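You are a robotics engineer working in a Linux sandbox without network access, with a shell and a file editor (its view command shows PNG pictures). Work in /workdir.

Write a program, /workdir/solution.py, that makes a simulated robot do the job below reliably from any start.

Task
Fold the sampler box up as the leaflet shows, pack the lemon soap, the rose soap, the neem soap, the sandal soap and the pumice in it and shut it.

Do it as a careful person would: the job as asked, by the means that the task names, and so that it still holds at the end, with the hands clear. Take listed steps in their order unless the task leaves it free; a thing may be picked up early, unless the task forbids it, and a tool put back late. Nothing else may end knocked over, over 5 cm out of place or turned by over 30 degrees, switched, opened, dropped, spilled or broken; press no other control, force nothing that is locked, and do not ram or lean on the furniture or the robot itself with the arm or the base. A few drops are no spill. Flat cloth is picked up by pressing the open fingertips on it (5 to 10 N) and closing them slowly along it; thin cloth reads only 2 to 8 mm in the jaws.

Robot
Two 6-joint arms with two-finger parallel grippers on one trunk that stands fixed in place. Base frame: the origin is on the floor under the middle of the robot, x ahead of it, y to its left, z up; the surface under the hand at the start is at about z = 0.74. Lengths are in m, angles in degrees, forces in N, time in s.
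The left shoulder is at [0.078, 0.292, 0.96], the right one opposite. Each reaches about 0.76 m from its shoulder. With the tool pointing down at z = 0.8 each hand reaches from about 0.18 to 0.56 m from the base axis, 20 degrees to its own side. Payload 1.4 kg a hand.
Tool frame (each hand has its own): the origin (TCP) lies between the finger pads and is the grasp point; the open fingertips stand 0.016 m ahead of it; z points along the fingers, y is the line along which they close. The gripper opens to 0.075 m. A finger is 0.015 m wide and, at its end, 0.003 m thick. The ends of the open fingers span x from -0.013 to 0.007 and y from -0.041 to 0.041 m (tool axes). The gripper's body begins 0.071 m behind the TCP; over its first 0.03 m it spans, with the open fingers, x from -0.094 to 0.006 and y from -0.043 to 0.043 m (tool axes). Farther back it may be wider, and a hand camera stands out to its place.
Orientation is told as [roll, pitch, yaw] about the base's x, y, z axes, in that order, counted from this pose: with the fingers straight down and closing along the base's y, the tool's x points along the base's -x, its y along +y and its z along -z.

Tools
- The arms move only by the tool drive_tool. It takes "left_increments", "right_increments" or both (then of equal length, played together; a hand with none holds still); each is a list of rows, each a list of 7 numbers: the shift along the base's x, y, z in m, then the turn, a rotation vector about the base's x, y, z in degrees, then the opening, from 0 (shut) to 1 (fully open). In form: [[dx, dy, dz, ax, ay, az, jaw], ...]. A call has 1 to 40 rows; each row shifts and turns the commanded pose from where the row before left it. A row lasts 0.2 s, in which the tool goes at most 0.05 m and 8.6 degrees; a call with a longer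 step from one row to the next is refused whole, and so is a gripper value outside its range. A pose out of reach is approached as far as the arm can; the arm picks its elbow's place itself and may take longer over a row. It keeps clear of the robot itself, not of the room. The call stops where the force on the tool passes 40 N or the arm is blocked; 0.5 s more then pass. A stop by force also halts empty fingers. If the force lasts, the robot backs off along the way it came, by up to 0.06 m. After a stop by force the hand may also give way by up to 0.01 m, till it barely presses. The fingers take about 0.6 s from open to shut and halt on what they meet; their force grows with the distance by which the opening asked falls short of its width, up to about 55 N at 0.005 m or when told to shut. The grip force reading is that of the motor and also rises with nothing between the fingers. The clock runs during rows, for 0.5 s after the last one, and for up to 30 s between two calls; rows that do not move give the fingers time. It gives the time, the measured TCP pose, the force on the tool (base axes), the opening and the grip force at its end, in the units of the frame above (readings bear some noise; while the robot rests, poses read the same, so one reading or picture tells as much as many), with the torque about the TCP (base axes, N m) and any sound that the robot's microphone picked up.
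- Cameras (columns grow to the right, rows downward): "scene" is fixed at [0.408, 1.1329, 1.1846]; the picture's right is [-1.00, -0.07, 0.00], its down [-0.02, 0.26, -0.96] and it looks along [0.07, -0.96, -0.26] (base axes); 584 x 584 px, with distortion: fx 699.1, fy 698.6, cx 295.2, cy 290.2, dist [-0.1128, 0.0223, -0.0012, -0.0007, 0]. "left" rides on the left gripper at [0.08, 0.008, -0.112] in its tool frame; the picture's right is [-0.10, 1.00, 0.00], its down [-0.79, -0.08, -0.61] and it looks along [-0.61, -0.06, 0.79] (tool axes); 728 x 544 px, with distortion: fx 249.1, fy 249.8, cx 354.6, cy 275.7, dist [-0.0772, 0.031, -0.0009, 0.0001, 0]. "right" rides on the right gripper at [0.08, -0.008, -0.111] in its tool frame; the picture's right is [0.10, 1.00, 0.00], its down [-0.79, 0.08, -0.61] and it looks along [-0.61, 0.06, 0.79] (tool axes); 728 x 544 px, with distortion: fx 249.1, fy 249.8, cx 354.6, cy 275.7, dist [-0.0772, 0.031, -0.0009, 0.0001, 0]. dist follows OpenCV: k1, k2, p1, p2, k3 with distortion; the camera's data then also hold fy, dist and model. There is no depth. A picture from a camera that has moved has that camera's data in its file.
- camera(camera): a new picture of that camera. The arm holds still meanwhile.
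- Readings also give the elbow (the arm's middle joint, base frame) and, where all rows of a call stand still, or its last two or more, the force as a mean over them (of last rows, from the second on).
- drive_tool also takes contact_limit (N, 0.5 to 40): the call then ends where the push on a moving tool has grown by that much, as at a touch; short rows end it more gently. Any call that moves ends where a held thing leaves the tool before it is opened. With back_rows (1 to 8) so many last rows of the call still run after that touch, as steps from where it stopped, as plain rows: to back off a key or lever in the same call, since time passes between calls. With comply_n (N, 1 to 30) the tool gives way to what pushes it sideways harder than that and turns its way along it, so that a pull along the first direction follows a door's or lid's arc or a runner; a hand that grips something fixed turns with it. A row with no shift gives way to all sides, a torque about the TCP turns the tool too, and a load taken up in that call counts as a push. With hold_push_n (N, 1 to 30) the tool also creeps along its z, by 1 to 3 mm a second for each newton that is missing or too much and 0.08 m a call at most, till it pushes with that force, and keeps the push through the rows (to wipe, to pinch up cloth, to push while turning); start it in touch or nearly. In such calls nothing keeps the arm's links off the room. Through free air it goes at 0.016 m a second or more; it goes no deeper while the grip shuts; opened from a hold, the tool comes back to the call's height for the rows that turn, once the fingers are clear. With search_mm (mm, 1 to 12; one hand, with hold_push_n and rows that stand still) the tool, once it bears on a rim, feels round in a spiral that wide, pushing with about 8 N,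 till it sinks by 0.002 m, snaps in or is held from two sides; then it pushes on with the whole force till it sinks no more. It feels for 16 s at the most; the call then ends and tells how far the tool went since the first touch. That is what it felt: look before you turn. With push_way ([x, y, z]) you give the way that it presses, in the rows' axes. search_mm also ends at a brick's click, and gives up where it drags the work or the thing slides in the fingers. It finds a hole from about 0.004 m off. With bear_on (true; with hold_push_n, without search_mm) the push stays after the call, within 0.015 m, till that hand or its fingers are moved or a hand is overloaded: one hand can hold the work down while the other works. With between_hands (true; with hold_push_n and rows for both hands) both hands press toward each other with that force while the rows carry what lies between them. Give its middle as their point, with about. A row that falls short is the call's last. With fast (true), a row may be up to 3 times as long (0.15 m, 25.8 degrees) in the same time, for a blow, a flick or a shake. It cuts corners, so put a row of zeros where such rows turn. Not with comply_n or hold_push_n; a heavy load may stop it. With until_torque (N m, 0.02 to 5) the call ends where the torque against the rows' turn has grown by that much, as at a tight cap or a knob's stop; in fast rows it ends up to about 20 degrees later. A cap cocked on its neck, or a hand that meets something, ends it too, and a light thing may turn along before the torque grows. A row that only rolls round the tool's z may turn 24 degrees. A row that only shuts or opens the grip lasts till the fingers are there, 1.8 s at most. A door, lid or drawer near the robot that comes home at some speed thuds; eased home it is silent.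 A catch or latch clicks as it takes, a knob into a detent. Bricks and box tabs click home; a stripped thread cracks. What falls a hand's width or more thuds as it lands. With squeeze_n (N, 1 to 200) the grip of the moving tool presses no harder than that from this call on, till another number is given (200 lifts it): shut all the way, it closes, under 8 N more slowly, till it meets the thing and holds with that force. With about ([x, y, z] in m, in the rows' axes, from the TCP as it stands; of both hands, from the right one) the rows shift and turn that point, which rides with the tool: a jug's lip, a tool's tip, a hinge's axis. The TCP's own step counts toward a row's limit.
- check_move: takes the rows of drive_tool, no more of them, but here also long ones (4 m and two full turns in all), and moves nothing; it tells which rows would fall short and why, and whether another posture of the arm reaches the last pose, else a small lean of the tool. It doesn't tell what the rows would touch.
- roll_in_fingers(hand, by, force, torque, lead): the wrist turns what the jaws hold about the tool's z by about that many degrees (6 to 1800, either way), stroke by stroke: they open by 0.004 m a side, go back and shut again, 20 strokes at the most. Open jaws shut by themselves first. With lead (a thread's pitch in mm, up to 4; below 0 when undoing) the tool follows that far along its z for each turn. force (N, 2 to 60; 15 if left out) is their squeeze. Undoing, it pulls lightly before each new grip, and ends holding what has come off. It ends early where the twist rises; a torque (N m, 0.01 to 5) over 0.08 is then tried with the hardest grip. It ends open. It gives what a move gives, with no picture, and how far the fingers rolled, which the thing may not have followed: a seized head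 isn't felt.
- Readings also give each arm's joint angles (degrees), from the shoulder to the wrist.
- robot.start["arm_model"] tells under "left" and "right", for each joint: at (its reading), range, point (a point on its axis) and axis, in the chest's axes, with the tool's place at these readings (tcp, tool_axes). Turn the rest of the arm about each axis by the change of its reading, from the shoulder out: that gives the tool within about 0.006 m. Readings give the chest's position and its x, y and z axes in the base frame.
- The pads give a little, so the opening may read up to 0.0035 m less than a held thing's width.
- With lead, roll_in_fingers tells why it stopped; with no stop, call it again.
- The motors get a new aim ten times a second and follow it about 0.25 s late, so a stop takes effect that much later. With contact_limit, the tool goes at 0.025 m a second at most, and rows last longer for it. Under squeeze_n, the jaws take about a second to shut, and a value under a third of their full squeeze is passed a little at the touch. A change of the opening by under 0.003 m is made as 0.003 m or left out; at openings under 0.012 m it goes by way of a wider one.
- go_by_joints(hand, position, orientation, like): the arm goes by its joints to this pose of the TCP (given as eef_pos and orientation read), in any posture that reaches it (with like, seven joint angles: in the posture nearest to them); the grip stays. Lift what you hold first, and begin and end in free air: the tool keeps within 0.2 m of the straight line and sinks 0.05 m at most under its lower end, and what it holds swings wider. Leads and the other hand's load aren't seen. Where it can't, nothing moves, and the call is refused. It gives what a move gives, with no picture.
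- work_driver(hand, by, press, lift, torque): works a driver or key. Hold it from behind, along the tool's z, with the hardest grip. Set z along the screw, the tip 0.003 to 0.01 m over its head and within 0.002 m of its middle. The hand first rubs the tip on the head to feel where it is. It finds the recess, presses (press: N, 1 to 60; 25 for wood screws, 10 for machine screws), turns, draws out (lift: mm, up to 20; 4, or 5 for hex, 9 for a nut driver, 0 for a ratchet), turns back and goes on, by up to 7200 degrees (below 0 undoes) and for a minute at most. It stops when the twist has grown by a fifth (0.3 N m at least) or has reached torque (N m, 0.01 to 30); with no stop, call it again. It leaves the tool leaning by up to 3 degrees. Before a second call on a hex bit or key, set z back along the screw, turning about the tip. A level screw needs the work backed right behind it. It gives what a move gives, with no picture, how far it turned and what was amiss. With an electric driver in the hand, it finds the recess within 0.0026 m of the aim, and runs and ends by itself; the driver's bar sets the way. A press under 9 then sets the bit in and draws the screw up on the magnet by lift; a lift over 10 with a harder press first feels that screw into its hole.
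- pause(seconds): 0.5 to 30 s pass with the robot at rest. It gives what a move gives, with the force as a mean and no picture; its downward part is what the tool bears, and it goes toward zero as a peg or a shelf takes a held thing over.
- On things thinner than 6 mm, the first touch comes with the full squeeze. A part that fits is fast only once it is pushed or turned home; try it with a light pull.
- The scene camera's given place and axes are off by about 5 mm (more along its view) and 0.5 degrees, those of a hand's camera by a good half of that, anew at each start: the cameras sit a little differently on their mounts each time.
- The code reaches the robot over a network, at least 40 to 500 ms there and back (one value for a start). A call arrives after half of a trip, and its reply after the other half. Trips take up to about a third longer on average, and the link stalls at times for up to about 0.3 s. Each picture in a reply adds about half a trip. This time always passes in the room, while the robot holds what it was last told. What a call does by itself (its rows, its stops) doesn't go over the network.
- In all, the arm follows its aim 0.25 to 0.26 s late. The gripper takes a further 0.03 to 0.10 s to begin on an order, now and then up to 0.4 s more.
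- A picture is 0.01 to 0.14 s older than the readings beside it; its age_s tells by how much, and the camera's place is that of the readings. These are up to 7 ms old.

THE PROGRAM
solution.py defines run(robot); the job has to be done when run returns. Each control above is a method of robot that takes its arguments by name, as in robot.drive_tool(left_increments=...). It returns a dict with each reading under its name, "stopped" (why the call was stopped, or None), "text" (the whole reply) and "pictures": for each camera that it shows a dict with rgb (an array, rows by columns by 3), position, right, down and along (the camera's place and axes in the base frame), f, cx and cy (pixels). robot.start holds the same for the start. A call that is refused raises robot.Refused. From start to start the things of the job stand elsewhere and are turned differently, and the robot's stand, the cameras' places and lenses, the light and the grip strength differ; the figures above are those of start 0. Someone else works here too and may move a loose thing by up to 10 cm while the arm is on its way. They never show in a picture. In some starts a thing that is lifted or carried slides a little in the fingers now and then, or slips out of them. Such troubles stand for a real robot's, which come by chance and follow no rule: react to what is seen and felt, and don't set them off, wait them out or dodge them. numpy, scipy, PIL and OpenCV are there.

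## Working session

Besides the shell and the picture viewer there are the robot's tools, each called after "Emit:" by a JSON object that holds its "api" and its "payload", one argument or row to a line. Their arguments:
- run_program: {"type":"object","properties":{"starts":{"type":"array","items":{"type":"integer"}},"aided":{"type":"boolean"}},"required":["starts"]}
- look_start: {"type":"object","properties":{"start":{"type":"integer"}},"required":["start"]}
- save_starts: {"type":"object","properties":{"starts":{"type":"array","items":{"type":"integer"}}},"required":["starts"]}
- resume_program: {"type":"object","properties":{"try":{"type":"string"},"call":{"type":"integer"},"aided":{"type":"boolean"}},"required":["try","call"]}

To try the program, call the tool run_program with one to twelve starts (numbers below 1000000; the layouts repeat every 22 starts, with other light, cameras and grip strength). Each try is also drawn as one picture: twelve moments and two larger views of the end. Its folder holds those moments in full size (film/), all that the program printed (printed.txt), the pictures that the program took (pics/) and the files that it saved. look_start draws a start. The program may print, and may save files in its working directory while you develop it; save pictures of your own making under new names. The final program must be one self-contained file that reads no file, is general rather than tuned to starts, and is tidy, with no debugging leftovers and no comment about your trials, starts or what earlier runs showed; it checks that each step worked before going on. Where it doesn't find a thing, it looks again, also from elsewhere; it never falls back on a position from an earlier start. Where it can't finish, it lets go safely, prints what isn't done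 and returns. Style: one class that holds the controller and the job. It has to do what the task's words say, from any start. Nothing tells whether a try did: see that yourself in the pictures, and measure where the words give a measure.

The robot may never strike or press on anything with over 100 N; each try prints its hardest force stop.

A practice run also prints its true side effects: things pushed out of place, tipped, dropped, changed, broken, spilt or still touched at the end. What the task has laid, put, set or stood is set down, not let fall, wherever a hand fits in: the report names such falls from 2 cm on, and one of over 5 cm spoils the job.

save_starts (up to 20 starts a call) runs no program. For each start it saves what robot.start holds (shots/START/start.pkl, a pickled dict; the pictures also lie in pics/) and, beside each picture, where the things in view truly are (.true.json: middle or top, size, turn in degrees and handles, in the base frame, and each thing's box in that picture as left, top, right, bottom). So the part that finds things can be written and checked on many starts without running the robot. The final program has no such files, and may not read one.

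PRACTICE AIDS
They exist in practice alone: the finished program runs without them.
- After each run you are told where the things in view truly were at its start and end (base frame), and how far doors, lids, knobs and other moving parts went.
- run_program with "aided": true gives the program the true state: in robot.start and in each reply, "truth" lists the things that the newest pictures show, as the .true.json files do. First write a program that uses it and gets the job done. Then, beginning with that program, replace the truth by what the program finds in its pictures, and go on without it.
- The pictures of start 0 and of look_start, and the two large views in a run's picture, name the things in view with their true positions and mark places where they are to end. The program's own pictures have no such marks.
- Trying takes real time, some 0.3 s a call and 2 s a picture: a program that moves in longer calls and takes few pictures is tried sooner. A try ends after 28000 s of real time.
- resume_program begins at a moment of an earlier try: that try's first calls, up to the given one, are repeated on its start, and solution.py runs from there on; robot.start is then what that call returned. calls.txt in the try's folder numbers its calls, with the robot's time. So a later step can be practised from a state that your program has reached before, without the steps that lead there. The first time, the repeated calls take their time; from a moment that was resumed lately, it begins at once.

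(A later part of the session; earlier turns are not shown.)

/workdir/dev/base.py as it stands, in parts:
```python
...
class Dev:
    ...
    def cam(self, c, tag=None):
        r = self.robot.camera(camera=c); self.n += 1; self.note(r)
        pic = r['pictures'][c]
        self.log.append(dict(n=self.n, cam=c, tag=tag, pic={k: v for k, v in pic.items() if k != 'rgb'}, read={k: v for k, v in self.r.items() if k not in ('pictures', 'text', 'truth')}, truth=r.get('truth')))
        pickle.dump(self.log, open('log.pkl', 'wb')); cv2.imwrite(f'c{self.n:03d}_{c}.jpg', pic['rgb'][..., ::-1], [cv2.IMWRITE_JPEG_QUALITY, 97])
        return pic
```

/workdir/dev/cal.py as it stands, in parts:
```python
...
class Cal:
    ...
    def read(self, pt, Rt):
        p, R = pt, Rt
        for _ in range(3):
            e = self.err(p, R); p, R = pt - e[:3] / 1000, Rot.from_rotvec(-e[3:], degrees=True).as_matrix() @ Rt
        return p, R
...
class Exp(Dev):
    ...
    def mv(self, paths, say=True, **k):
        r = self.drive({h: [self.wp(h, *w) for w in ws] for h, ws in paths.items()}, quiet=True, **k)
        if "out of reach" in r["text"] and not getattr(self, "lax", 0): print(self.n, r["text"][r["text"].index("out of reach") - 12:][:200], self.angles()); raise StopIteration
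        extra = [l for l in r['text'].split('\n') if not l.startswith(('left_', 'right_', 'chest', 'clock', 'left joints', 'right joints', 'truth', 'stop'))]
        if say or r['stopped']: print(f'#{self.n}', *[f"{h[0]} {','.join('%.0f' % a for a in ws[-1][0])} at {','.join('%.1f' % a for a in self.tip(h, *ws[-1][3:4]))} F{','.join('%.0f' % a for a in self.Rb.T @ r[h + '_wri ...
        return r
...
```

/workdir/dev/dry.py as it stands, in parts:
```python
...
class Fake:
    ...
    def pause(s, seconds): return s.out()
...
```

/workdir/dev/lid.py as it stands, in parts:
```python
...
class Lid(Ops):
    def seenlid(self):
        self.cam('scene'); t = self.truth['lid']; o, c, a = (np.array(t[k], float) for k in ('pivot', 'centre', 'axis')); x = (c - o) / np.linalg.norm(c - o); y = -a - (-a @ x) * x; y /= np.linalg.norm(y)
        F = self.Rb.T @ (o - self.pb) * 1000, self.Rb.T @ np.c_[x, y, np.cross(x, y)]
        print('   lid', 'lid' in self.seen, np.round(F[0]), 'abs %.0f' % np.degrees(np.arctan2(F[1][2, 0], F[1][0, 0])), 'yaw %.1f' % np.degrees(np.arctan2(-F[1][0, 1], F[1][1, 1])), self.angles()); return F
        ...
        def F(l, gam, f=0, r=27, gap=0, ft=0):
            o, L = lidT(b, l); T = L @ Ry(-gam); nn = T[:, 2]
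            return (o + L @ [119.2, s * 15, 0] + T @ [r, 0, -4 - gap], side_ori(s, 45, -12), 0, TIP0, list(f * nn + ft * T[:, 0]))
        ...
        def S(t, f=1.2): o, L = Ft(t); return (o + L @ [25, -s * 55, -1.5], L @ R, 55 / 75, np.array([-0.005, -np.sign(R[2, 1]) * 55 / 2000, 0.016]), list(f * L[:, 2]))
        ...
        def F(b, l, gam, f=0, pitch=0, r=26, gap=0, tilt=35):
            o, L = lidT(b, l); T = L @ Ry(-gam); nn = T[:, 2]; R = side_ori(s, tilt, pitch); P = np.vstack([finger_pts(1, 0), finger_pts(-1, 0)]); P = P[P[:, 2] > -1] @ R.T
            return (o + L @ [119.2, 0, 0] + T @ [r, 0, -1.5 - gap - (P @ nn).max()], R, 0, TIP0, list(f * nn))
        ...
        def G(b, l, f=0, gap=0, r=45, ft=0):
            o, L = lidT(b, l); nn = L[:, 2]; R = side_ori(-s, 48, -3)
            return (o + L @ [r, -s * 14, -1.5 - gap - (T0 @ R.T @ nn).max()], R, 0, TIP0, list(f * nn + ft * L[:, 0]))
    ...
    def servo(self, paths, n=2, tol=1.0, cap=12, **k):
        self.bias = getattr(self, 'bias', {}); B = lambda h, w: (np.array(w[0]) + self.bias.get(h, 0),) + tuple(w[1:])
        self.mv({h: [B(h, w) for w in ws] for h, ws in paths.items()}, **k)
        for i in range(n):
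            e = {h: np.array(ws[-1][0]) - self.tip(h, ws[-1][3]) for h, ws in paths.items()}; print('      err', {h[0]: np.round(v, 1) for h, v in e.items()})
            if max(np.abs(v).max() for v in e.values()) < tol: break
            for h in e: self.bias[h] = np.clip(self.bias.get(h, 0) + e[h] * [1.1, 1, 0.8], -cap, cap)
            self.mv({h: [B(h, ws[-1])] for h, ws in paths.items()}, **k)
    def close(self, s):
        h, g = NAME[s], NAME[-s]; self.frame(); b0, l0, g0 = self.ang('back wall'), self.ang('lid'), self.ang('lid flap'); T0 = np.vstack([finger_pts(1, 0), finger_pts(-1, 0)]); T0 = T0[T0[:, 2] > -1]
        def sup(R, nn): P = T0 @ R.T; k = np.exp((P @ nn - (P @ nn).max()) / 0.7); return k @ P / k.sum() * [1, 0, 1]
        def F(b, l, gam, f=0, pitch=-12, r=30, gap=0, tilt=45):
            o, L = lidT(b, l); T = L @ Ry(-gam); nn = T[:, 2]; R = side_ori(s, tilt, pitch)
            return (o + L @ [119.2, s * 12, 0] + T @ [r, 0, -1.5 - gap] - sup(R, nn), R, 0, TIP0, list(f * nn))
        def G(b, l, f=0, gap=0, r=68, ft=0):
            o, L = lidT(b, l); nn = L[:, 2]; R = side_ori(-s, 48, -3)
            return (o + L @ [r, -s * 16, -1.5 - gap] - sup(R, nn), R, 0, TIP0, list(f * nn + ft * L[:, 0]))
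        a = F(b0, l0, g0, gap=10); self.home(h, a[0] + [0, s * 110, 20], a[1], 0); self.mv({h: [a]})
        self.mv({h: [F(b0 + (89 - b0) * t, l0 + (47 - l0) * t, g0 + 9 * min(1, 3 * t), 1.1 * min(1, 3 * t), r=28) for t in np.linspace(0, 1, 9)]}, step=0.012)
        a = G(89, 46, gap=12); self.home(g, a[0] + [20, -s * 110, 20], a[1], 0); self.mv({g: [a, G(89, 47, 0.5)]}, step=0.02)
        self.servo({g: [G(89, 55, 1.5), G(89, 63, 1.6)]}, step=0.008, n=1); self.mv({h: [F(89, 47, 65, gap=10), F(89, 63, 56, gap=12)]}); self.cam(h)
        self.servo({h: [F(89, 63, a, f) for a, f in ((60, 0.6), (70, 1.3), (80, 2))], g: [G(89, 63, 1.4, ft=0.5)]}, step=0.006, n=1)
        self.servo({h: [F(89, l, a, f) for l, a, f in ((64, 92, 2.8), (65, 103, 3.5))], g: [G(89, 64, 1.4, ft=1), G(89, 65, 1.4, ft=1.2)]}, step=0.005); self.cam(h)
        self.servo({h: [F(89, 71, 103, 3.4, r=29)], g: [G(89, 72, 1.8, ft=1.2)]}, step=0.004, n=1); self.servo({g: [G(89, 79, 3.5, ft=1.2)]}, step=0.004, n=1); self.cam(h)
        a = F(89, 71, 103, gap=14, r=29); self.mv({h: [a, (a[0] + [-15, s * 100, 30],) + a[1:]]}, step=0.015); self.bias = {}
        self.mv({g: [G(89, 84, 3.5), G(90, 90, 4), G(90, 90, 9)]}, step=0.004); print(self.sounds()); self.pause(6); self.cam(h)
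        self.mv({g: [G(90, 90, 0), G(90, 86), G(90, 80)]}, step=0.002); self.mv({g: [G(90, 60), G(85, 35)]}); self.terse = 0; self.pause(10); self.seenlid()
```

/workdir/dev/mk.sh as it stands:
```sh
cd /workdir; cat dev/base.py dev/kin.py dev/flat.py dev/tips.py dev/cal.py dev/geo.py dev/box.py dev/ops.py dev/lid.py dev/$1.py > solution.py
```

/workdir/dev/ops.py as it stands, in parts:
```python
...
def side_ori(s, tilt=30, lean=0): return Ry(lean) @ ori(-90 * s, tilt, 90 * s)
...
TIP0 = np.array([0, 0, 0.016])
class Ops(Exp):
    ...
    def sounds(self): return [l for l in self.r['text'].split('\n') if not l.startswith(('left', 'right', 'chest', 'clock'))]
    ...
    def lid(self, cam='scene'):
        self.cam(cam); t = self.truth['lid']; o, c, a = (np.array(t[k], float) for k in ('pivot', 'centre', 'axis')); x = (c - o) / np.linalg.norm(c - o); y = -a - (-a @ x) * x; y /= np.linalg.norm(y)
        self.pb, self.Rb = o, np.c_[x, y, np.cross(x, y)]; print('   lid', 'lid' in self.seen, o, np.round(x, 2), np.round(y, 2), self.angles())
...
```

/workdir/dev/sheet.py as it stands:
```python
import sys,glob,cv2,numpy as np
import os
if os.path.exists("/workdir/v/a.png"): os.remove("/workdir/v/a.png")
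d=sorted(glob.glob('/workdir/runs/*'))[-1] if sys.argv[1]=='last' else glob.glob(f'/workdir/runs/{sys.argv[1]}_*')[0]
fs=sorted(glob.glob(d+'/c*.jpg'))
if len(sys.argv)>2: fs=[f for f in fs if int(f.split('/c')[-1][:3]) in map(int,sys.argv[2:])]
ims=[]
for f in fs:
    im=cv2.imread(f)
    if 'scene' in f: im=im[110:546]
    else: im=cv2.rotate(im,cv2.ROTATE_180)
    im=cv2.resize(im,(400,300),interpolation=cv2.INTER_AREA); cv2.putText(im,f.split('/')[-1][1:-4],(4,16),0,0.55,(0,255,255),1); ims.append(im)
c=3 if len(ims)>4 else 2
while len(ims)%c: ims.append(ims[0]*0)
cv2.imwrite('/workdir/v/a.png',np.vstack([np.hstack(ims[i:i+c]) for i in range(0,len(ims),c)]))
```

Emit:
{"api": "resume_program", "payload": {
  "try": "063_start20",
  "call": 223,
  "aided": true
}}

```text
start 20: the program ran to its end; ended at 541 s after 28 calls; force stops 0; side effects: sampler lid is still touched; picture: runs/065_start20/film.png
truly, at the start (base frame, m): sampler box middle [0.349, -0.086, 0.741], turned -91.0 degrees; lemon soap middle [0.315, 0.197, 0.749], turned 10.0 degrees; sampler box inside top [0.35, -0.086, 0.743], turned -91.0 degrees; rose soap middle [0.394, -0.285, 0.749], turned 177.0 degrees; neem soap middle [0.589, 0.128, 0.749], turned 51.0 degrees; sandal soap middle [0.283, -0.295, 0.749], turned -59.0 degrees; pumice middle [0.36, 0.101, 0.749], turned -167.0 degrees; sampler box right side middle [0.347, -0.192, 0.741], turned to -0.0 degrees (shut 90.0, open 0.0); sampler box left front ear middle [0.26, 0.022, 0.741], turned to -0.0 degrees (shut 90.0, open 0.0); sampler box left side middle [0.35, 0.021, 0.741], turned to -0.0 degrees (shut 90.0, open 0.0); sampler box right front ear middle [0.257, -0.19, 0.741], turned to -0.0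 degrees (shut 90.0, open 0.0); sampler box right back ear middle [0.436, -0.193, 0.741], turned to 0.0 degrees (shut 90.0, open 0.0); sampler box front wall middle [0.259, -0.084, 0.741], turned to -0.0 degrees (shut 90.0, open 0.0); sampler box back wall middle [0.438, -0.087, 0.741], turned to -0.0 degrees (shut 90.0, open 0.0); sampler box wall top middle [0.232, -0.084, 0.741], turned to -0.0 degrees (shut 90.0, open 0.0); sampler box inner wall middle [0.204, -0.083, 0.741], turned to 0.0 degrees (shut 90.0, open 0.0)
truly, at the end (base frame, m): sampler box middle [0.368, -0.082, 0.741], turned -93.0 degrees; lemon soap middle [0.396, -0.083, 0.752], turned -3.0 degrees; rose soap middle [0.339, -0.108, 0.752], turned 87.0 degrees; neem soap middle [0.345, -0.048, 0.752], turned 87.0 degrees; sandal soap middle [0.39, -0.123, 0.752], turned -3.0 degrees; pumice middle [0.398, -0.04, 0.752], turned 178.0 degrees; sampler box lid middle [0.408, -0.084, 0.833], turned to 57.9 degrees (shut 90.0, open 0.0); sampler box lid flap middle [0.349, -0.081, 0.882], turned to 38.3 degrees (shut 90.0, open 0.0); sampler box right lid wing middle [0.389, -0.156, 0.824], turned to 100.4 degrees (shut 90.0, open 0.0); sampler box left lid wing middle [0.396, -0.009, 0.824], turned to 100.6 degrees (shut 90.0, open 0.0); sampler box right back ear middle [0.427, -0.138, 0.766], turned to 89.5 degrees (shut 90.0, open 0.0); sampler box back wall middle [0.44, -0.085, 0.765], turned to 73.3 degrees (shut 90.0, open 0.0); sampler box left front ear middle [0.31, -0.027, 0.766], turned to 89.6 degrees (shut 90.0, open 0.0); sampler box right side middle [0.365, -0.163, 0.766], turned to 90.9 degrees (shut 90.0, open 0.0); sampler box wall top middle [0.307, -0.079, 0.791], turned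 to 80.5 degrees (shut 90.0, open 0.0); sampler box inner wall middle [0.311, -0.079, 0.767], turned to 98.5 degrees (shut 90.0, open 0.0)
truly, parts that move: sampler box right side turns from 90 (shut) to 0 (open) degrees: -0 at the start, -0 to 90.9 on the way, 90.9 at the end; sampler box left front ear turns from 90 (shut) to 0 (open) degrees: -0 at the start, -0 to 89.6 on the way, 89.6 at the end; sampler box left side turns from 90 (shut) to 0 (open) degrees: -0 at the start, -0 to 90.5 on the way, 90.5 at the end; sampler box right front ear turns from 90 (shut) to 0 (open) degrees: -0 at the start, -0 to -0 on the way, -0 at the end; sampler box right back ear turns from 90 (shut) to 0 (open) degrees: 0 at the start, 0 to 90.1 on the way, 89.5 at the end; sampler box front wall turns from 90 (shut) to 0 (open) degrees: -0 at the start, -0 to 89.5 on the way, 89.5 at the end; sampler box back wall turns from 90 (shut) to 0 (open) degrees: -0 at the start, -0 to 90.5 on the way, 73.3 at the end; sampler box wall top turns from 90 (shut) to 0 (open) degrees: -0 at the start, -0 to 80.5 on the way, 80.5 at the end
```

```bash
cd /workdir; cat $(ls -d runs/* | tail -1)/log.txt | cut -c1-190; python3 dev/sheet.py last
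```

```text
#225 l 167,12,168 at 165.3,11.2,168.2 F-0,0,-0   B[359, -80, 741] -90 t0 BW=38 LLW=101 L=20 LF=56 RLW=101
#226 l -48,12,128 at -49.1,11.3,128.2 F1,0,2   B[359, -80, 741] -90 t0 LLW=101 L=43 LF=72 RLW=101
#228 r 19,-16,102 at 20.3,-15.9,101.8 F2,0,0   B[359, -80, 741] -90 t0 BW=90 LLW=101 L=45 LF=67 RLW=101
#229 r 8,-16,87 at 10.0,-15.9,86.2 F1,-1,3   B[359, -80, 741] -90 t0 BW=90 LLW=101 L=61 LF=56 RLW=101
      err {'r': array([-2.3, -0.1,  0.8])}
#230 r 5,-16,88 at 8.4,-16.0,85.5 F2,0,0   B[358, -81, 741] -90 t0 BW=90 LLW=101 L=62 LF=56 RLW=101
#231 l -74,12,107 at -75.7,13.6,107.6 F0,2,-1   B[358, -81, 741] -90 t0 BW=90 L=62 LF=56 RLW=101
#233 l -62,12,86 at -62.8,13.3,86.9 F-1,2,-0 r 5,-16,88 at 4.1,-16.4,85.6 F-0,0,0   B[358, -81, 741] -90 t0 LLW=101 L=67 LF=67 RLW=101
      err {'l': array([ 0.7, -1.3, -0.6]), 'r': array([3.6, 0.4, 1.4])}
#234 l -61,11,86 at -62.0,11.8,86.5 F-1,0,0 r 9,-16,89 at 5.2,-16.5,85.4 F-2,1,-1   B[358, -81, 741] -90 t0 LLW=101 L=69 LF=67 RLW=101
#235 l -52,11,76 at -47.9,11.4,78.1 F-2,-0,-1 r 8,-16,87 at 2.5,-16.2,83.6 F0,-0,1   B[368, -82, 741] -93 t0 LLW=101 L=75 LF=69 RLW=100
      err {'l': array([-4.9,  0.6, -1.8]), 'r': array([4. , 0.2, 1.3])}
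#236 l -58,11,74 at -51.3,10.9,76.8 F-0,-0,1 r 12,-16,88 at 7.0,-16.1,84.4 F-1,0,0   B[368, -82, 741] -93 t0 LLW=101 L=75 LF=69 RLW=100
      err {'l': array([-1.5,  1.1, -0.5]), 'r': array([-0.5,  0.1,  0.5])}
#237 l -59,12,74 at -53.4,13.0,75.2 F-1,0,0 r 12,-15,88 at 6.0,-16.1,84.3 F2,-0,-1   B[368, -82, 741] -93 t0 LLW=101 L=74 LF=69 RLW=100
#239 l -61,12,63 at -55.0,13.4,66.0 F-1,1,1 r 8,-15,81 at 3.1,-16.4,77.5 F2,1,1   B[368, -82, 741] -93 t0 LLW=101 L=78 LF=68 RLW=100
      err {'l': array([ 0.5, -1.4, -1. ]), 'r': array([-0.2,  0.4, -0.2])}
#240 l -60,11,62 at -54.8,12.6,64.5 F-2,2,1 r 8,-15,80 at 3.1,-16.6,77.4 F0,-1,1   B[369, -82, 741] -93 t0 LLW=101 L=79 LF=68 RLW=100
#241 r 5,-15,72 at -1.7,-18.0,66.9 F-0,-0,2   B[369, -82, 741] -93 t0 L=82 LF=56 RLW=100
      err {'r': array([1.8, 2. , 2.4])}
#242 r 7,-13,74 at 0.3,-16.1,69.0 F1,-1,0   B[369, -82, 741] -93 t0 LLW=101 L=80 LF=56 RLW=100
#244 l -83,112,97 at -85.4,111.7,97.5 F1,-1,-0   B[369, -82, 741] -93 t0 BW=90 L=80 LF=56 RLW=100
#245 r -3,-16,55 at 5.6,-12.0,58.1 F1,-0,11   B[369, -82, 741] -93 t0 BW=90 L=86 LF=26 RLW=100
[]
#246 pause 6 B[369, -82, 741] -93 t0 BW=90 L=86 LF=22 RLW=100
#248 r -1,-16,67 at -0.6,-14.5,66.1 F0,1,-0   B[369, -82, 741] -93 t0 BW=89 L=84 LF=38 RLW=100
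#249 r 38,-16,113 at 39.2,-16.4,113.4 F-1,0,-0   B[369, -82, 741] -93 t0 BW=73 LLW=101 L=58 LF=38 RLW=100
#250 pause 10 B[368, -82, 741] -93 t0 BW=73 LFE=90 LLW=101 L=58 LF=38 RBE=90 RLW=100 RS=91 WT=80
   lid True [88. -6. 48.] abs 131 yaw -2.9 B[368, -82, 741] -93 t0 BW=73 LFE=90 LLW=101 L=58 LF=38 RBE=90 RLW=100 RS=91 WT=80
```

View /workdir/v/a.png

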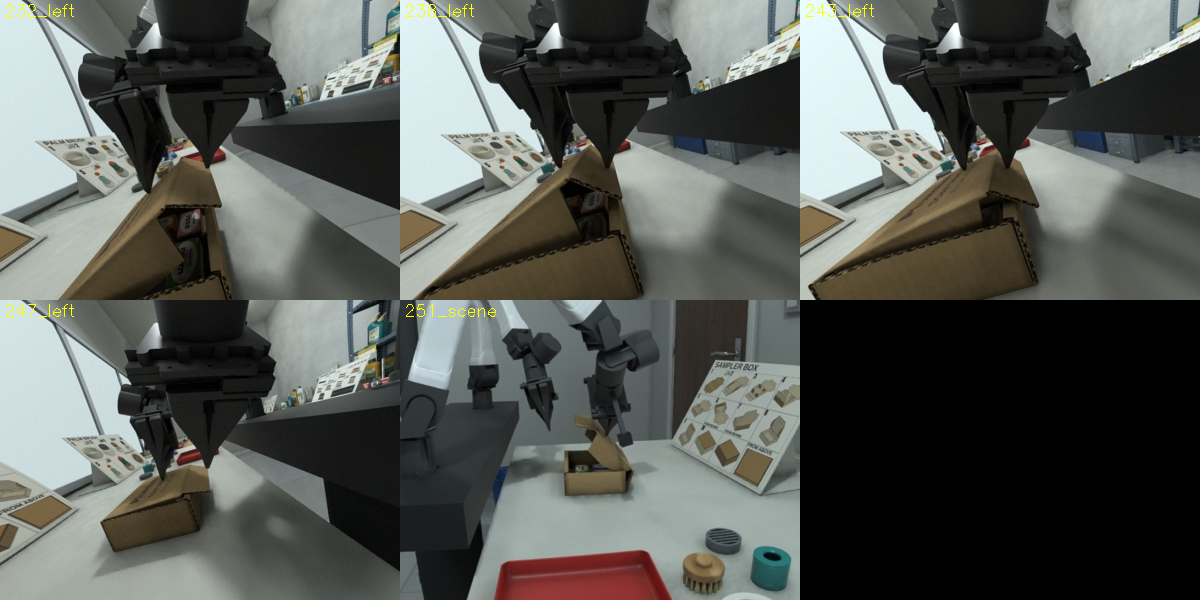

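```bash
cd /workdir; python3 - <<'E'
s=open('dev/lid.py').read(); i=s.rindex('        self.servo({g: [G(89, 55, 1.5)'); a=s[:i].replace('r=68, ft=0','r=55, ft=0')
b='''        S = lambda u, z, f=0: (np.array([u - 2.5, s * 12, z + 3]), side_ori(s, 45, -12), 0, TIP0, [f, 0, 0])
        self.servo({g: [G(89, 55, 1.7), G(89, 63, 1.8)]}, step=0.008, n=1); self.mv({h: [F(89, 47, 65, gap=10), S(-90, 115), S(-88, 78)]})
        self.servo({h: [S(-77, 78, 0.3), S(-70, 71, 1), S(-62, 64, 1.8)], g: [G(89, 63, 1.8), G(89, 63, 2.4, ft=0.3), G(89, 63, 2.8, ft=0.5)]}, step=0.006, n=1)
        self.servo({h: [S(-53.5, 59, 2.7)], g: [G(89, 64, 3, ft=0.8)]}, step=0.005); self.cam(h)
        self.servo({h: [S(-53.5, 55, 2.7)], g: [G(89, 69, 3.3, ft=0.8)]}, step=0.004, n=1); self.servo({g: [G(89, 78, 4.5, ft=0.8)]}, step=0.004, n=1); self.cam(h)
        self.mv({h: [S(-68, 56), (np.array([-85, s * 100, 90]),) + S(0, 0)[1:]]}, step=0.015); self.bias = {}
        self.mv({g: [G(89, 84, 4.5), G(90, 90, 5), G(90, 90, 10)]}, step=0.004); print(self.sounds()); self.pause(6); self.cam(h)
        self.mv({g: [G(90, 90, 0), G(90, 86), G(90, 80)]}, step=0.002); self.mv({g: [G(90, 60), G(85, 35)]}); self.terse = 0; self.pause(10); self.seenlid()
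'''
open('dev/lid.py','w').write(a+b)
E
sh dev/mk.sh e35; python3 dev/dry.py 63 223 | head -20
```

```text
reach ok
```

Emit:
{"api": "resume_program", "payload": {
  "try": "063_start20",
  "call": 223,
  "aided": true
}}

```text
start 20: the program ran to its end; ended at 541 s after 27 calls; force stops 0; side effects: sampler lid is still touched; picture: runs/066_start20/film.png
truly, at the start (base frame, m): sampler box middle [0.349, -0.086, 0.741], turned -91.0 degrees; lemon soap middle [0.315, 0.197, 0.749], turned 10.0 degrees; sampler box inside top [0.35, -0.086, 0.743], turned -91.0 degrees; rose soap middle [0.394, -0.285, 0.749], turned 177.0 degrees; neem soap middle [0.589, 0.128, 0.749], turned 51.0 degrees; sandal soap middle [0.283, -0.295, 0.749], turned -59.0 degrees; pumice middle [0.36, 0.101, 0.749], turned -167.0 degrees; sampler box right side middle [0.347, -0.192, 0.741], turned to -0.0 degrees (shut 90.0, open 0.0); sampler box left front ear middle [0.26, 0.022, 0.741], turned to -0.0 degrees (shut 90.0, open 0.0); sampler box left side middle [0.35, 0.021, 0.741], turned to -0.0 degrees (shut 90.0, open 0.0); sampler box right front ear middle [0.257, -0.19, 0.741], turned to -0.0 degrees (shut 90.0, open 0.0); sampler box right back ear middle [0.436, -0.193, 0.741], turned to 0.0 degrees (shut 90.0, open 0.0); sampler box front wall middle [0.259, -0.084, 0.741], turned to -0.0 degrees (shut 90.0, open 0.0); sampler box back wall middle [0.438, -0.087, 0.741], turned to -0.0 degrees (shut 90.0, open 0.0); sampler box wall top middle [0.232, -0.084, 0.741], turned to -0.0 degrees (shut 90.0, open 0.0); sampler box inner wall middle [0.204, -0.083, 0.741], turned to 0.0 degrees (shut 90.0, open 0.0)
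truly, at the end (base frame, m): sampler box middle [0.352, -0.081, 0.741], turned -92.0 degrees; lemon soap middle [0.381, -0.081, 0.752], turned -2.0 degrees; sampler box inside top [0.354, -0.081, 0.743], turned -92.0 degrees; rose soap middle [0.324, -0.107, 0.752], turned 89.0 degrees; neem soap middle [0.329, -0.047, 0.752], turned 88.0 degrees; sandal soap middle [0.375, -0.122, 0.752], turned -1.0 degrees; pumice middle [0.382, -0.038, 0.752], turned 179.0 degrees; sampler box lid middle [0.4, -0.082, 0.837], turned to 52.8 degrees (shut 90.0, open 0.0); sampler box right lid wing middle [0.381, -0.155, 0.83], turned to 100.5 degrees (shut 90.0, open 0.0); sampler box lid flap middle [0.347, -0.08, 0.886], turned to 57.7 degrees (shut 90.0, open 0.0); sampler box right back ear middle [0.411, -0.136, 0.766], turned to 90.1 degrees (shut 90.0, open 0.0); sampler box back wall middle [0.425, -0.083, 0.765], turned to 70.7 degrees (shut 90.0, open 0.0); sampler box left front ear middle [0.292, -0.027, 0.766], turned to 89.6 degrees (shut 90.0, open 0.0); sampler box left lid wing middle [0.385, -0.008, 0.83], turned to 100.7 degrees (shut 90.0, open 0.0); sampler box right side middle [0.349, -0.162, 0.766], turned to 90.9 degrees (shut 90.0, open 0.0); sampler box left side middle [0.354, 0.001, 0.766], turned to 90.5 degrees (shut 90.0, open 0.0)
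truly, parts that move: sampler box right side turns from 90 (shut) to 0 (open) degrees: -0 at the start, -0 to 90.9 on the way, 90.9 at the end; sampler box left front ear turns from 90 (shut) to 0 (open) degrees: -0 at the start, -0 to 89.6 on the way, 89.6 at the end; sampler box left side turns from 90 (shut) to 0 (open) degrees: -0 at the start, -0 to 90.5 on the way, 90.5 at the end; sampler box right front ear turns from 90 (shut) to 0 (open) degrees: -0 at the start, -0 to -0 on the way, -0 at the end; sampler box right back ear turns from 90 (shut) to 0 (open) degrees: 0 at the start, 0 to 90.1 on the way, 90.1 at the end; sampler box front wall turns from 90 (shut) to 0 (open) degrees: -0 at the start, -0 to 89.5 on the way, 89.5 at the end; sampler box back wall turns from 90 (shut) to 0 (open) degrees: -0 at the start, -0 to 90.5 on the way, 70.7 at the end; sampler box wall top turns from 90 (shut) to 0 (open) degrees: -0 at the start, -0 to 80.5 on the way, 80.5 at the end
```

```bash
cd /workdir; cat $(ls -d runs/* | tail -1)/log.txt | cut -c1-190; python3 dev/sheet.py last
```

```text
#225 l 167,12,168 at 166.0,11.1,168.2 F-3,2,-1   B[359, -80, 741] -90 t0 BW=38 LLW=101 L=20 LF=56 RLW=101
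#226 l -48,12,128 at -49.0,11.4,128.2 F0,-0,2   B[359, -80, 741] -90 t0 LLW=101 L=44 LF=70 RLW=101
#228 r 29,-16,93 at 29.7,-16.1,92.1 F-1,1,0   B[359, -80, 741] -90 t0 BW=90 LLW=101 L=45 LF=66 RLW=101
#229 r 19,-16,81 at 22.0,-15.4,79.8 F2,-0,2   B[359, -80, 741] -90 t0 BW=90 LLW=101 L=61 LF=56 RLW=101
      err {'r': array([-2.8, -0.6,  1.1])}
#230 r 16,-17,82 at 19.0,-16.4,79.4 F2,0,1   B[357, -81, 741] -91 t0 BW=90 LLW=101 L=62 LF=56 RLW=100
#231 l -90,12,81 at -92.3,12.3,82.5 F-0,1,0   B[357, -81, 741] -91 t0 BW=90 L=62 LF=56 RLW=100
#232 l -64,12,67 at -67.7,12.9,67.7 F-2,1,2 r 16,-17,82 at 17.9,-16.6,79.8 F1,-1,1   B[357, -81, 741] -91 t0 BW=90 L=62 LF=83 RLW=100
      err {'l': array([ 3.2, -0.9, -0.7]), 'r': array([1.3, 0.6, 1.1])}
#233 l -61,11,66 at -64.4,12.9,65.8 F-2,1,-0 r 17,-16,83 at 17.9,-16.1,80.2 F2,-1,2   B[357, -81, 741] -91 t0 BW=90 LLW=101 L=62 LF=87 RLW=100
#234 l -52,11,61 at -54.4,12.8,61.4 F-0,-1,1 r 17,-16,82 at 18.5,-15.6,79.8 F1,-0,2   B[357, -81, 741] -91 t0 BW=89 LLW=101 L=63 LF=101 RLW=100
      err {'l': array([-1.6, -0.8,  0.6]), 'r': array([ 0.2, -0.4,  0.3])}
#235 l -54,10,62 at -54.9,13.0,61.5 F-3,1,0 r 17,-16,82 at 18.6,-15.6,80.1 F2,0,2   B[357, -81, 741] -91 t0 BW=89 LLW=101 L=63 LF=100 RLW=100
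      err {'l': array([-1.1, -1. ,  0.5]), 'r': array([ 0.1, -0.4, -0. ])}
#236 l -55,9,62 at -55.6,12.6,61.4 F-0,1,-0 r 17,-17,82 at 18.4,-15.6,80.1 F1,1,1   B[357, -81, 741] -91 t0 BW=89 LLW=101 L=64 LF=100 RLW=100
#238 l -55,9,58 at -56.5,12.8,57.9 F-2,1,-1 r 15,-17,78 at 18.3,-15.5,77.6 F2,-1,5   B[357, -81, 741] -91 t0 LLW=101 L=66 LF=97 RLW=100
      err {'l': array([ 0.5, -0.8,  0.1]), 'r': array([-1.9, -0.5, -1.9])}
#239 l -55,8,58 at -56.6,12.8,57.9 F-1,-0,-0 r 13,-17,76 at 19.1,-15.1,77.3 F3,0,7   B[357, -81, 741] -91 t0 LLW=101 L=67 LF=97 RLW=100
#240 r 9,-17,68 at 21.5,-13.3,72.9 F2,-3,12   B[357, -80, 741] -91 t0 BW=85 L=72 LF=90 RLW=100
      err {'r': array([-8.4, -2.7, -5.3])}
#241 r 1,-20,64 at 17.9,-13.7,70.2 F3,-2,10   B[357, -80, 741] -91 t0 BW=87 L=74 LF=93 RLW=100
#243 l -85,100,90 at -87.3,100.6,90.8 F1,-2,-0   B[357, -80, 741] -91 t0 BW=87 L=74 LF=93 RLW=100
#244 r 10,-16,55 at 29.6,-7.7,64.5 F0,-3,16   B[357, -80, 741] -91 t0 BW=85 LLW=101 L=75 LF=90 RLW=100
[]
#245 pause 6 B[357, -79, 741] -91 t0 BW=85 LLW=101 L=75 LF=90 RLW=100
#247 r 11,-16,65 at 15.8,-11.3,65.8 F-0,0,1   B[352, -81, 741] -92 t0 BW=90 L=77 LF=58 RLW=100
#248 r 45,-16,102 at 44.2,-14.7,102.3 F-1,-1,1   B[352, -81, 741] -92 t0 BW=71 LLW=101 L=53 LF=58 RLW=100
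#249 pause 10 B[352, -81, 741] -92 t0 BW=71 LBE=89 LFE=90 LLW=101 L=53 LF=58 RBE=90 RLW=100 RS=91
   lid True [74. -3. 48.] abs 124 yaw -1.7 B[352, -81, 741] -92 t0 BW=71 LBE=89 LFE=90 LLW=101 L=53 LF=58 RBE=90 RLW=100 RS=91
```

View /workdir/v/a.png

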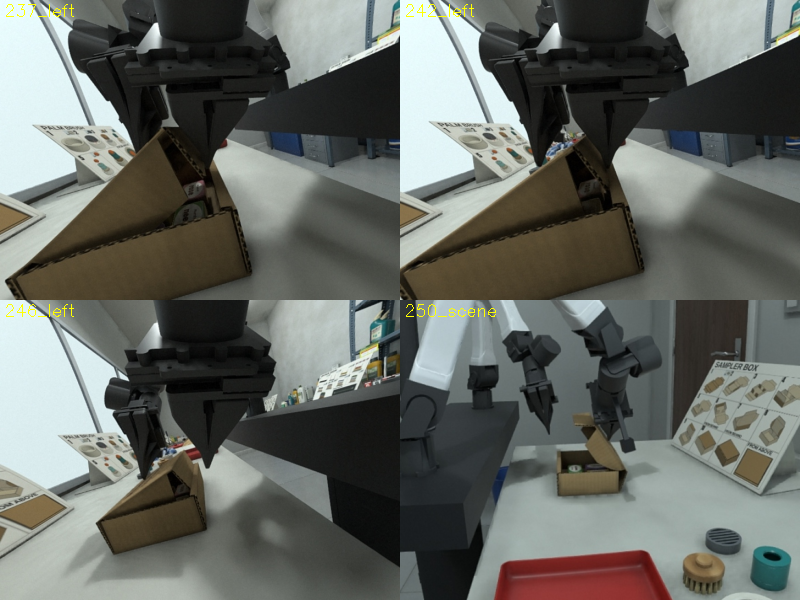

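```bash
cd /workdir; python3 - <<'E'
s=open('dev/lid.py').read(); i=s.rindex('        S = lambda u, z, f=0: (np.array([u - 2.5'); a=s[:i].replace('r=55, ft=0','r=46, ft=0')
b='''        S = lambda u, z, f=0: (np.array([u - 2.5, s * 12, z + 3]), side_ori(s, 45, -12), 0, TIP0, [f, 0, -0.3 * f])
        self.servo({g: [G(89, 55, 2.2), G(89, 63, 2.2)]}, step=0.008, n=1); self.mv({h: [F(89, 47, 65, gap=10), F(89, 63, 56, gap=8, r=34)]})
        self.servo({h: [F(89, 63, a, f, r=r) for a, f, r in ((60, 0.4, 34), (70, 1, 33.5), (80, 1.7, 33))], g: [G(89, 63, 2.2)]}, step=0.006, n=0)
        self.servo({h: [F(89, 63, 92, 2.4, r=32), F(89, 63, 104, 3.2, r=31)], g: [G(89, 63, 2.8, ft=0.4), G(89, 63, 3.4, ft=0.8)]}, step=0.005, n=1); self.cam(h)
        self.servo({h: [S(-52, 63, 3.2)], g: [G(89, 70, 3.8, ft=0.8)]}, step=0.004, n=1); self.servo({h: [S(-53.5, 57, 3.4)], g: [G(89, 78, 4.5, ft=0.8)]}, step=0.004, n=1); self.cam(h)
        self.mv({h: [S(-68, 58), (np.array([-85, s * 100, 90]),) + S(0, 0)[1:]]}, step=0.015); self.bias = {}
        self.mv({g: [G(89, 84, 5), G(90, 90, 6), G(90, 90, 11)]}, step=0.004); print(self.sounds()); self.pause(6); self.cam(h)
        self.mv({g: [G(90, 90, 0), G(90, 86), G(90, 80)]}, step=0.002); self.mv({g: [G(90, 60), G(85, 35)]}); self.terse = 0; self.pause(10); self.seenlid()
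'''
open('dev/lid.py','w').write(a+b)
E
sh dev/mk.sh e35; python3 dev/dry.py 63 223 | head -20
```

```text
reach ok
```

Emit:
{"api": "resume_program", "payload": {
  "try": "063_start20",
  "call": 223,
  "aided": true
}}

```text
start 20: the program ran to its end; ended at 538 s after 25 calls; force stops 0; side effects: sampler lid is still touched; picture: runs/067_start20/film.png
truly, at the start (base frame, m): sampler box middle [0.349, -0.086, 0.741], turned -91.0 degrees; lemon soap middle [0.315, 0.197, 0.749], turned 10.0 degrees; sampler box inside top [0.35, -0.086, 0.743], turned -91.0 degrees; rose soap middle [0.394, -0.285, 0.749], turned 177.0 degrees; neem soap middle [0.589, 0.128, 0.749], turned 51.0 degrees; sandal soap middle [0.283, -0.295, 0.749], turned -59.0 degrees; pumice middle [0.36, 0.101, 0.749], turned -167.0 degrees; sampler box right side middle [0.347, -0.192, 0.741], turned to -0.0 degrees (shut 90.0, open 0.0); sampler box left front ear middle [0.26, 0.022, 0.741], turned to -0.0 degrees (shut 90.0, open 0.0); sampler box left side middle [0.35, 0.021, 0.741], turned to -0.0 degrees (shut 90.0, open 0.0); sampler box right front ear middle [0.257, -0.19, 0.741], turned to -0.0 degrees (shut 90.0, open 0.0); sampler box right back ear middle [0.436, -0.193, 0.741], turned to 0.0 degrees (shut 90.0, open 0.0); sampler box front wall middle [0.259, -0.084, 0.741], turned to -0.0 degrees (shut 90.0, open 0.0); sampler box back wall middle [0.438, -0.087, 0.741], turned to -0.0 degrees (shut 90.0, open 0.0); sampler box wall top middle [0.232, -0.084, 0.741], turned to -0.0 degrees (shut 90.0, open 0.0); sampler box inner wall middle [0.204, -0.083, 0.741], turned to 0.0 degrees (shut 90.0, open 0.0)
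truly, at the end (base frame, m): sampler box middle [0.367, -0.081, 0.741], turned -92.0 degrees; lemon soap middle [0.394, -0.082, 0.752], turned -2.0 degrees; rose soap middle [0.337, -0.107, 0.752], turned 88.0 degrees; neem soap middle [0.343, -0.048, 0.752], turned 88.0 degrees; sandal soap middle [0.388, -0.123, 0.752], turned -2.0 degrees; pumice middle [0.396, -0.039, 0.752], turned 178.0 degrees; sampler box lid middle [0.403, -0.083, 0.832], turned to 58.1 degrees (shut 90.0, open 0.0); sampler box right lid wing middle [0.385, -0.156, 0.822], turned to 100.3 degrees (shut 90.0, open 0.0); sampler box lid flap middle [0.342, -0.08, 0.876], turned to 44.3 degrees (shut 90.0, open 0.0); sampler box right back ear middle [0.426, -0.137, 0.766], turned to 89.3 degrees (shut 90.0, open 0.0); sampler box back wall middle [0.438, -0.084, 0.765], turned to 75.2 degrees (shut 90.0, open 0.0); sampler box left lid wing middle [0.391, -0.008, 0.822], turned to 100.5 degrees (shut 90.0, open 0.0); sampler box left front ear middle [0.308, -0.027, 0.766], turned to 89.6 degrees (shut 90.0, open 0.0); sampler box right side middle [0.363, -0.162, 0.766], turned to 90.9 degrees (shut 90.0, open 0.0); sampler box wall top middle [0.306, -0.079, 0.791], turned to 80.5 degrees (shut 90.0, open 0.0); sampler box inner wall middle [0.309, -0.079, 0.767], turned to 98.5 degrees (shut 90.0, open 0.0)
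truly, parts that move: sampler box right side turns from 90 (shut) to 0 (open) degrees: -0 at the start, -0 to 90.9 on the way, 90.9 at the end; sampler box left front ear turns from 90 (shut) to 0 (open) degrees: -0 at the start, -0 to 89.6 on the way, 89.6 at the end; sampler box left side turns from 90 (shut) to 0 (open) degrees: -0 at the start, -0 to 90.5 on the way, 90.5 at the end; sampler box right front ear turns from 90 (shut) to 0 (open) degrees: -0 at the start, -0 to -0 on the way, -0 at the end; sampler box right back ear turns from 90 (shut) to 0 (open) degrees: 0 at the start, 0 to 90.1 on the way, 89.3 at the end; sampler box front wall turns from 90 (shut) to 0 (open) degrees: -0 at the start, -0 to 89.5 on the way, 89.5 at the end; sampler box back wall turns from 90 (shut) to 0 (open) degrees: -0 at the start, -0 to 90.5 on the way, 75.2 at the end; sampler box wall top turns from 90 (shut) to 0 (open) degrees: -0 at the start, -0 to 80.5 on the way, 80.5 at the end
```

```bash
cd /workdir; cat $(ls -d runs/* | tail -1)/log.txt | cut -c1-190; python3 dev/sheet.py last
```

```text
#225 l 167,12,168 at 166.0,11.4,168.0 F-3,2,-1   B[359, -80, 741] -90 t0 BW=38 LLW=101 L=20 LF=56 RLW=101
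#226 l -48,12,128 at -49.0,11.5,128.3 F1,-1,2   B[359, -80, 741] -90 t0 LLW=101 L=44 LF=70 RLW=101
#228 r 35,-16,87 at 37.2,-16.2,85.5 F2,1,-0   B[359, -80, 741] -90 t0 BW=90 LLW=101 L=45 LF=67 RLW=101
#229 r 27,-16,77 at 30.3,-15.5,75.8 F1,1,4   B[359, -80, 741] -90 t0 BW=90 LLW=101 L=59 LF=56 RLW=101
      err {'r': array([-3.2, -0.5,  0.9])}
#230 r 24,-16,77 at 27.4,-15.7,75.4 F3,1,1   B[357, -80, 741] -90 t0 BW=90 LLW=101 L=61 LF=56 RLW=101
#231 l -76,12,102 at -77.6,13.1,102.6 F0,0,1   B[357, -81, 741] -90 t0 BW=90 L=61 LF=56 RLW=101
#232 l -64,12,84 at -66.1,12.7,84.2 F-2,1,2 r 24,-16,77 at 22.0,-17.3,74.0 F1,-1,-0   B[357, -81, 741] -90 t0 BW=90 L=67 LF=66 RLW=101
#233 l -52,12,79 at -49.0,12.6,80.7 F0,0,0 r 24,-16,77 at 16.9,-19.2,72.4 F0,1,0   B[363, -81, 741] -92 t0 BW=86 L=78 LF=63 RLW=100
      err {'l': array([-2.7, -0.6, -1.5]), 'r': array([10.2,  3.2,  4.3])}
#234 l -55,11,78 at -50.1,11.6,80.6 F-1,-1,1 r 35,-13,81 at 26.2,-16.6,74.4 F-2,-1,0   B[363, -81, 741] -92 t0 BW=86 L=78 LF=63 RLW=100
#236 l -57,11,65 at -52.5,11.5,67.9 F-1,1,1 r 32,-13,76 at 23.3,-17.2,69.8 F-1,-0,0   B[365, -81, 741] -92 t0 BW=86 L=83 LF=60 RLW=100
      err {'l': array([-2. ,  0.5, -1.9]), 'r': array([1. , 1.2, 1.8])}
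#237 l -60,12,63 at -54.5,12.9,65.6 F-0,-0,1 r 33,-12,77 at 24.4,-16.6,70.2 F-2,-1,1   B[365, -81, 741] -92 t0 BW=86 L=83 LF=59 RLW=100
#238 l -61,12,57 at -55.7,12.1,61.2 F-0,1,1 r 31,-12,71 at 24.3,-15.8,65.2 F-0,-0,0   B[367, -81, 741] -92 t0 BW=87 L=83 LF=58 RLW=100
      err {'l': array([-0.3, -0.1, -1.2]), 'r': array([-2.4, -0.2,  0.3])}
#239 l -61,12,56 at -55.7,11.7,59.9 F-2,0,1 r 28,-12,71 at 23.0,-16.2,65.1 F1,0,2   B[367, -81, 741] -92 t0 BW=87 L=84 LF=56 RLW=100
#241 l -85,100,90 at -85.4,100.3,89.5 F0,-1,0   B[367, -81, 741] -92 t0 BW=87 L=84 LF=55 RLW=100
#242 r 19,-16,55 at 27.7,-14.0,56.8 F2,0,10   B[367, -81, 741] -92 t0 BW=90 L=85 LF=34 RLW=100
[]
#243 pause 6 B[367, -81, 741] -92 t0 BW=90 L=86 LF=31 RLW=100
#245 r 20,-16,63 at 20.5,-14.1,63.9 F0,0,-1   B[367, -81, 741] -92 t0 BW=90 L=83 LF=44 RLW=100
#246 r 49,-16,94 at 48.9,-15.0,95.1 F-2,0,1   B[367, -81, 741] -92 t0 BW=76 LLW=100 L=58 LF=44 RLW=100
#247 pause 10 B[367, -81, 741] -92 t0 BW=75 LBE=89 LFE=90 LLW=100 L=58 LF=44 RBE=89 RLW=100 RS=91
   lid True [85. -5. 49.] abs 134 yaw -2.5 B[367, -81, 741] -92 t0 BW=75 LBE=89 LFE=90 LLW=100 L=58 LF=44 RBE=89 RLW=100 RS=91
```

View /workdir/v/a.png

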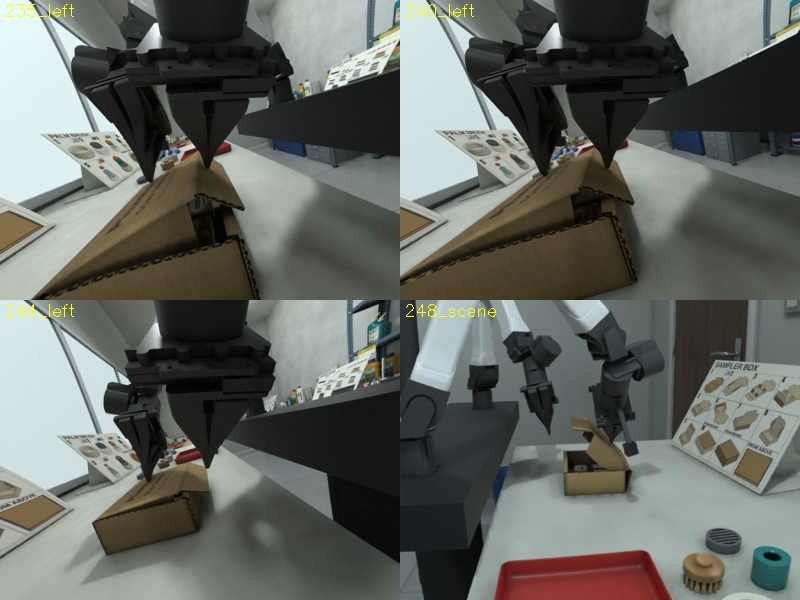

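```bash
cd /workdir; python3 - <<'E'
s=open('dev/lid.py').read(); i=s.rindex('        S = lambda u, z, f=0: (np.array([u - 2.5'); a=s[:i].replace('r=46, ft=0','r=58, ft=0')
b='''        S = lambda u, z, f=0: (np.array([u - 2.5, s * 12, z + 3]), side_ori(s, 45, -12), 0, TIP0, [f, 0, 0])
        self.servo({g: [G(89, 55, 1.7), G(89, 63, 1.8)]}, step=0.008, n=1); self.mv({h: [F(89, 47, 65, gap=10), S(-90, 115), S(-88, 79)]})
        self.servo({h: [S(-77, 79, 0.3), S(-70, 73, 1.2), S(-62, 67, 2.4), S(-50, 63, 3.4)], g: [G(89, 63, 1.8), G(89, 63, 2.4, ft=0.3), G(89, 63, 2.8, ft=0.5), G(89, 64, 3, ft=0.8)]}, step=0.006, n=1); self.cam(h)
        for l in (68, 72, 76, 80): self.mv({h: [S(-50, 63, 3.6)], g: [G(89, l, 4.5, ft=1)]}, step=0.004)
        self.cam(h)
        self.mv({h: [S(-68, 63), (np.array([-85, s * 100, 90]),) + S(0, 0)[1:]]}, step=0.015); self.bias = {}
        self.mv({g: [G(89, 84, 5), G(90, 90, 6), G(90, 90, 11)]}, step=0.004); print(self.sounds()); self.pause(6); self.cam(h)
        self.mv({g: [G(90, 90, 0), G(90, 86), G(90, 80)]}, step=0.002); self.mv({g: [G(90, 60), G(85, 35)]}); self.terse = 0; self.pause(10); self.seenlid()
'''
open('dev/lid.py','w').write(a+b)
E
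sh dev/mk.sh e35; python3 dev/dry.py 63 223 | head -20
```

```text
reach ok
```

Emit:
{"api": "resume_program", "payload": {
  "try": "063_start20",
  "call": 223,
  "aided": true
}}

```text
start 20: the program ran to its end; ended at 538 s after 24 calls; force stops 0; side effects: sampler lid is still touched; picture: runs/068_start20/film.png
truly, at the start (base frame, m): sampler box middle [0.349, -0.086, 0.741], turned -91.0 degrees; lemon soap middle [0.315, 0.197, 0.749], turned 10.0 degrees; sampler box inside top [0.35, -0.086, 0.743], turned -91.0 degrees; rose soap middle [0.394, -0.285, 0.749], turned 177.0 degrees; neem soap middle [0.589, 0.128, 0.749], turned 51.0 degrees; sandal soap middle [0.283, -0.295, 0.749], turned -59.0 degrees; pumice middle [0.36, 0.101, 0.749], turned -167.0 degrees; sampler box right side middle [0.347, -0.192, 0.741], turned to -0.0 degrees (shut 90.0, open 0.0); sampler box left front ear middle [0.26, 0.022, 0.741], turned to -0.0 degrees (shut 90.0, open 0.0); sampler box left side middle [0.35, 0.021, 0.741], turned to -0.0 degrees (shut 90.0, open 0.0); sampler box right front ear middle [0.257, -0.19, 0.741], turned to -0.0 degrees (shut 90.0, open 0.0); sampler box right back ear middle [0.436, -0.193, 0.741], turned to 0.0 degrees (shut 90.0, open 0.0); sampler box front wall middle [0.259, -0.084, 0.741], turned to -0.0 degrees (shut 90.0, open 0.0); sampler box back wall middle [0.438, -0.087, 0.741], turned to -0.0 degrees (shut 90.0, open 0.0); sampler box wall top middle [0.232, -0.084, 0.741], turned to -0.0 degrees (shut 90.0, open 0.0); sampler box inner wall middle [0.204, -0.083, 0.741], turned to 0.0 degrees (shut 90.0, open 0.0)
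truly, at the end (base frame, m): sampler box middle [0.36, -0.076, 0.741], turned -93.0 degrees; lemon soap middle [0.389, -0.077, 0.752], turned -3.0 degrees; sampler box inside top [0.362, -0.076, 0.743], turned -93.0 degrees; rose soap middle [0.332, -0.102, 0.752], turned 87.0 degrees; neem soap middle [0.338, -0.043, 0.752], turned 87.0 degrees; sandal soap middle [0.382, -0.118, 0.752], turned -3.0 degrees; pumice middle [0.391, -0.034, 0.752], turned 177.0 degrees; sampler box lid middle [0.404, -0.079, 0.835], turned to 57.8 degrees (shut 90.0, open 0.0); sampler box right lid wing middle [0.384, -0.151, 0.826], turned to 100.5 degrees (shut 90.0, open 0.0); sampler box lid flap middle [0.348, -0.075, 0.883], turned to 45.7 degrees (shut 90.0, open 0.0); sampler box right back ear middle [0.418, -0.133, 0.766], turned to 89.5 degrees (shut 90.0, open 0.0); sampler box left front ear middle [0.302, -0.02, 0.766], turned to 89.6 degrees (shut 90.0, open 0.0); sampler box back wall middle [0.433, -0.08, 0.765], turned to 70.3 degrees (shut 90.0, open 0.0); sampler box left lid wing middle [0.393, -0.004, 0.826], turned to 100.7 degrees (shut 90.0, open 0.0); sampler box right side middle [0.355, -0.157, 0.766], turned to 90.9 degrees (shut 90.0, open 0.0); sampler box wall top middle [0.299, -0.072, 0.791], turned to 80.5 degrees (shut 90.0, open 0.0)
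truly, parts that move: sampler box right side turns from 90 (shut) to 0 (open) degrees: -0 at the start, -0 to 90.9 on the way, 90.9 at the end; sampler box left front ear turns from 90 (shut) to 0 (open) degrees: -0 at the start, -0 to 89.6 on the way, 89.6 at the end; sampler box left side turns from 90 (shut) to 0 (open) degrees: -0 at the start, -0 to 90.5 on the way, 90.5 at the end; sampler box right front ear turns from 90 (shut) to 0 (open) degrees: -0 at the start, -0 to -0 on the way, -0 at the end; sampler box right back ear turns from 90 (shut) to 0 (open) degrees: 0 at the start, 0 to 90.2 on the way, 89.5 at the end; sampler box front wall turns from 90 (shut) to 0 (open) degrees: -0 at the start, -0 to 89.5 on the way, 89.5 at the end; sampler box back wall turns from 90 (shut) to 0 (open) degrees: -0 at the start, -0 to 90.5 on the way, 70.3 at the end; sampler box wall top turns from 90 (shut) to 0 (open) degrees: -0 at the start, -0 to 80.5 on the way, 80.5 at the end
```

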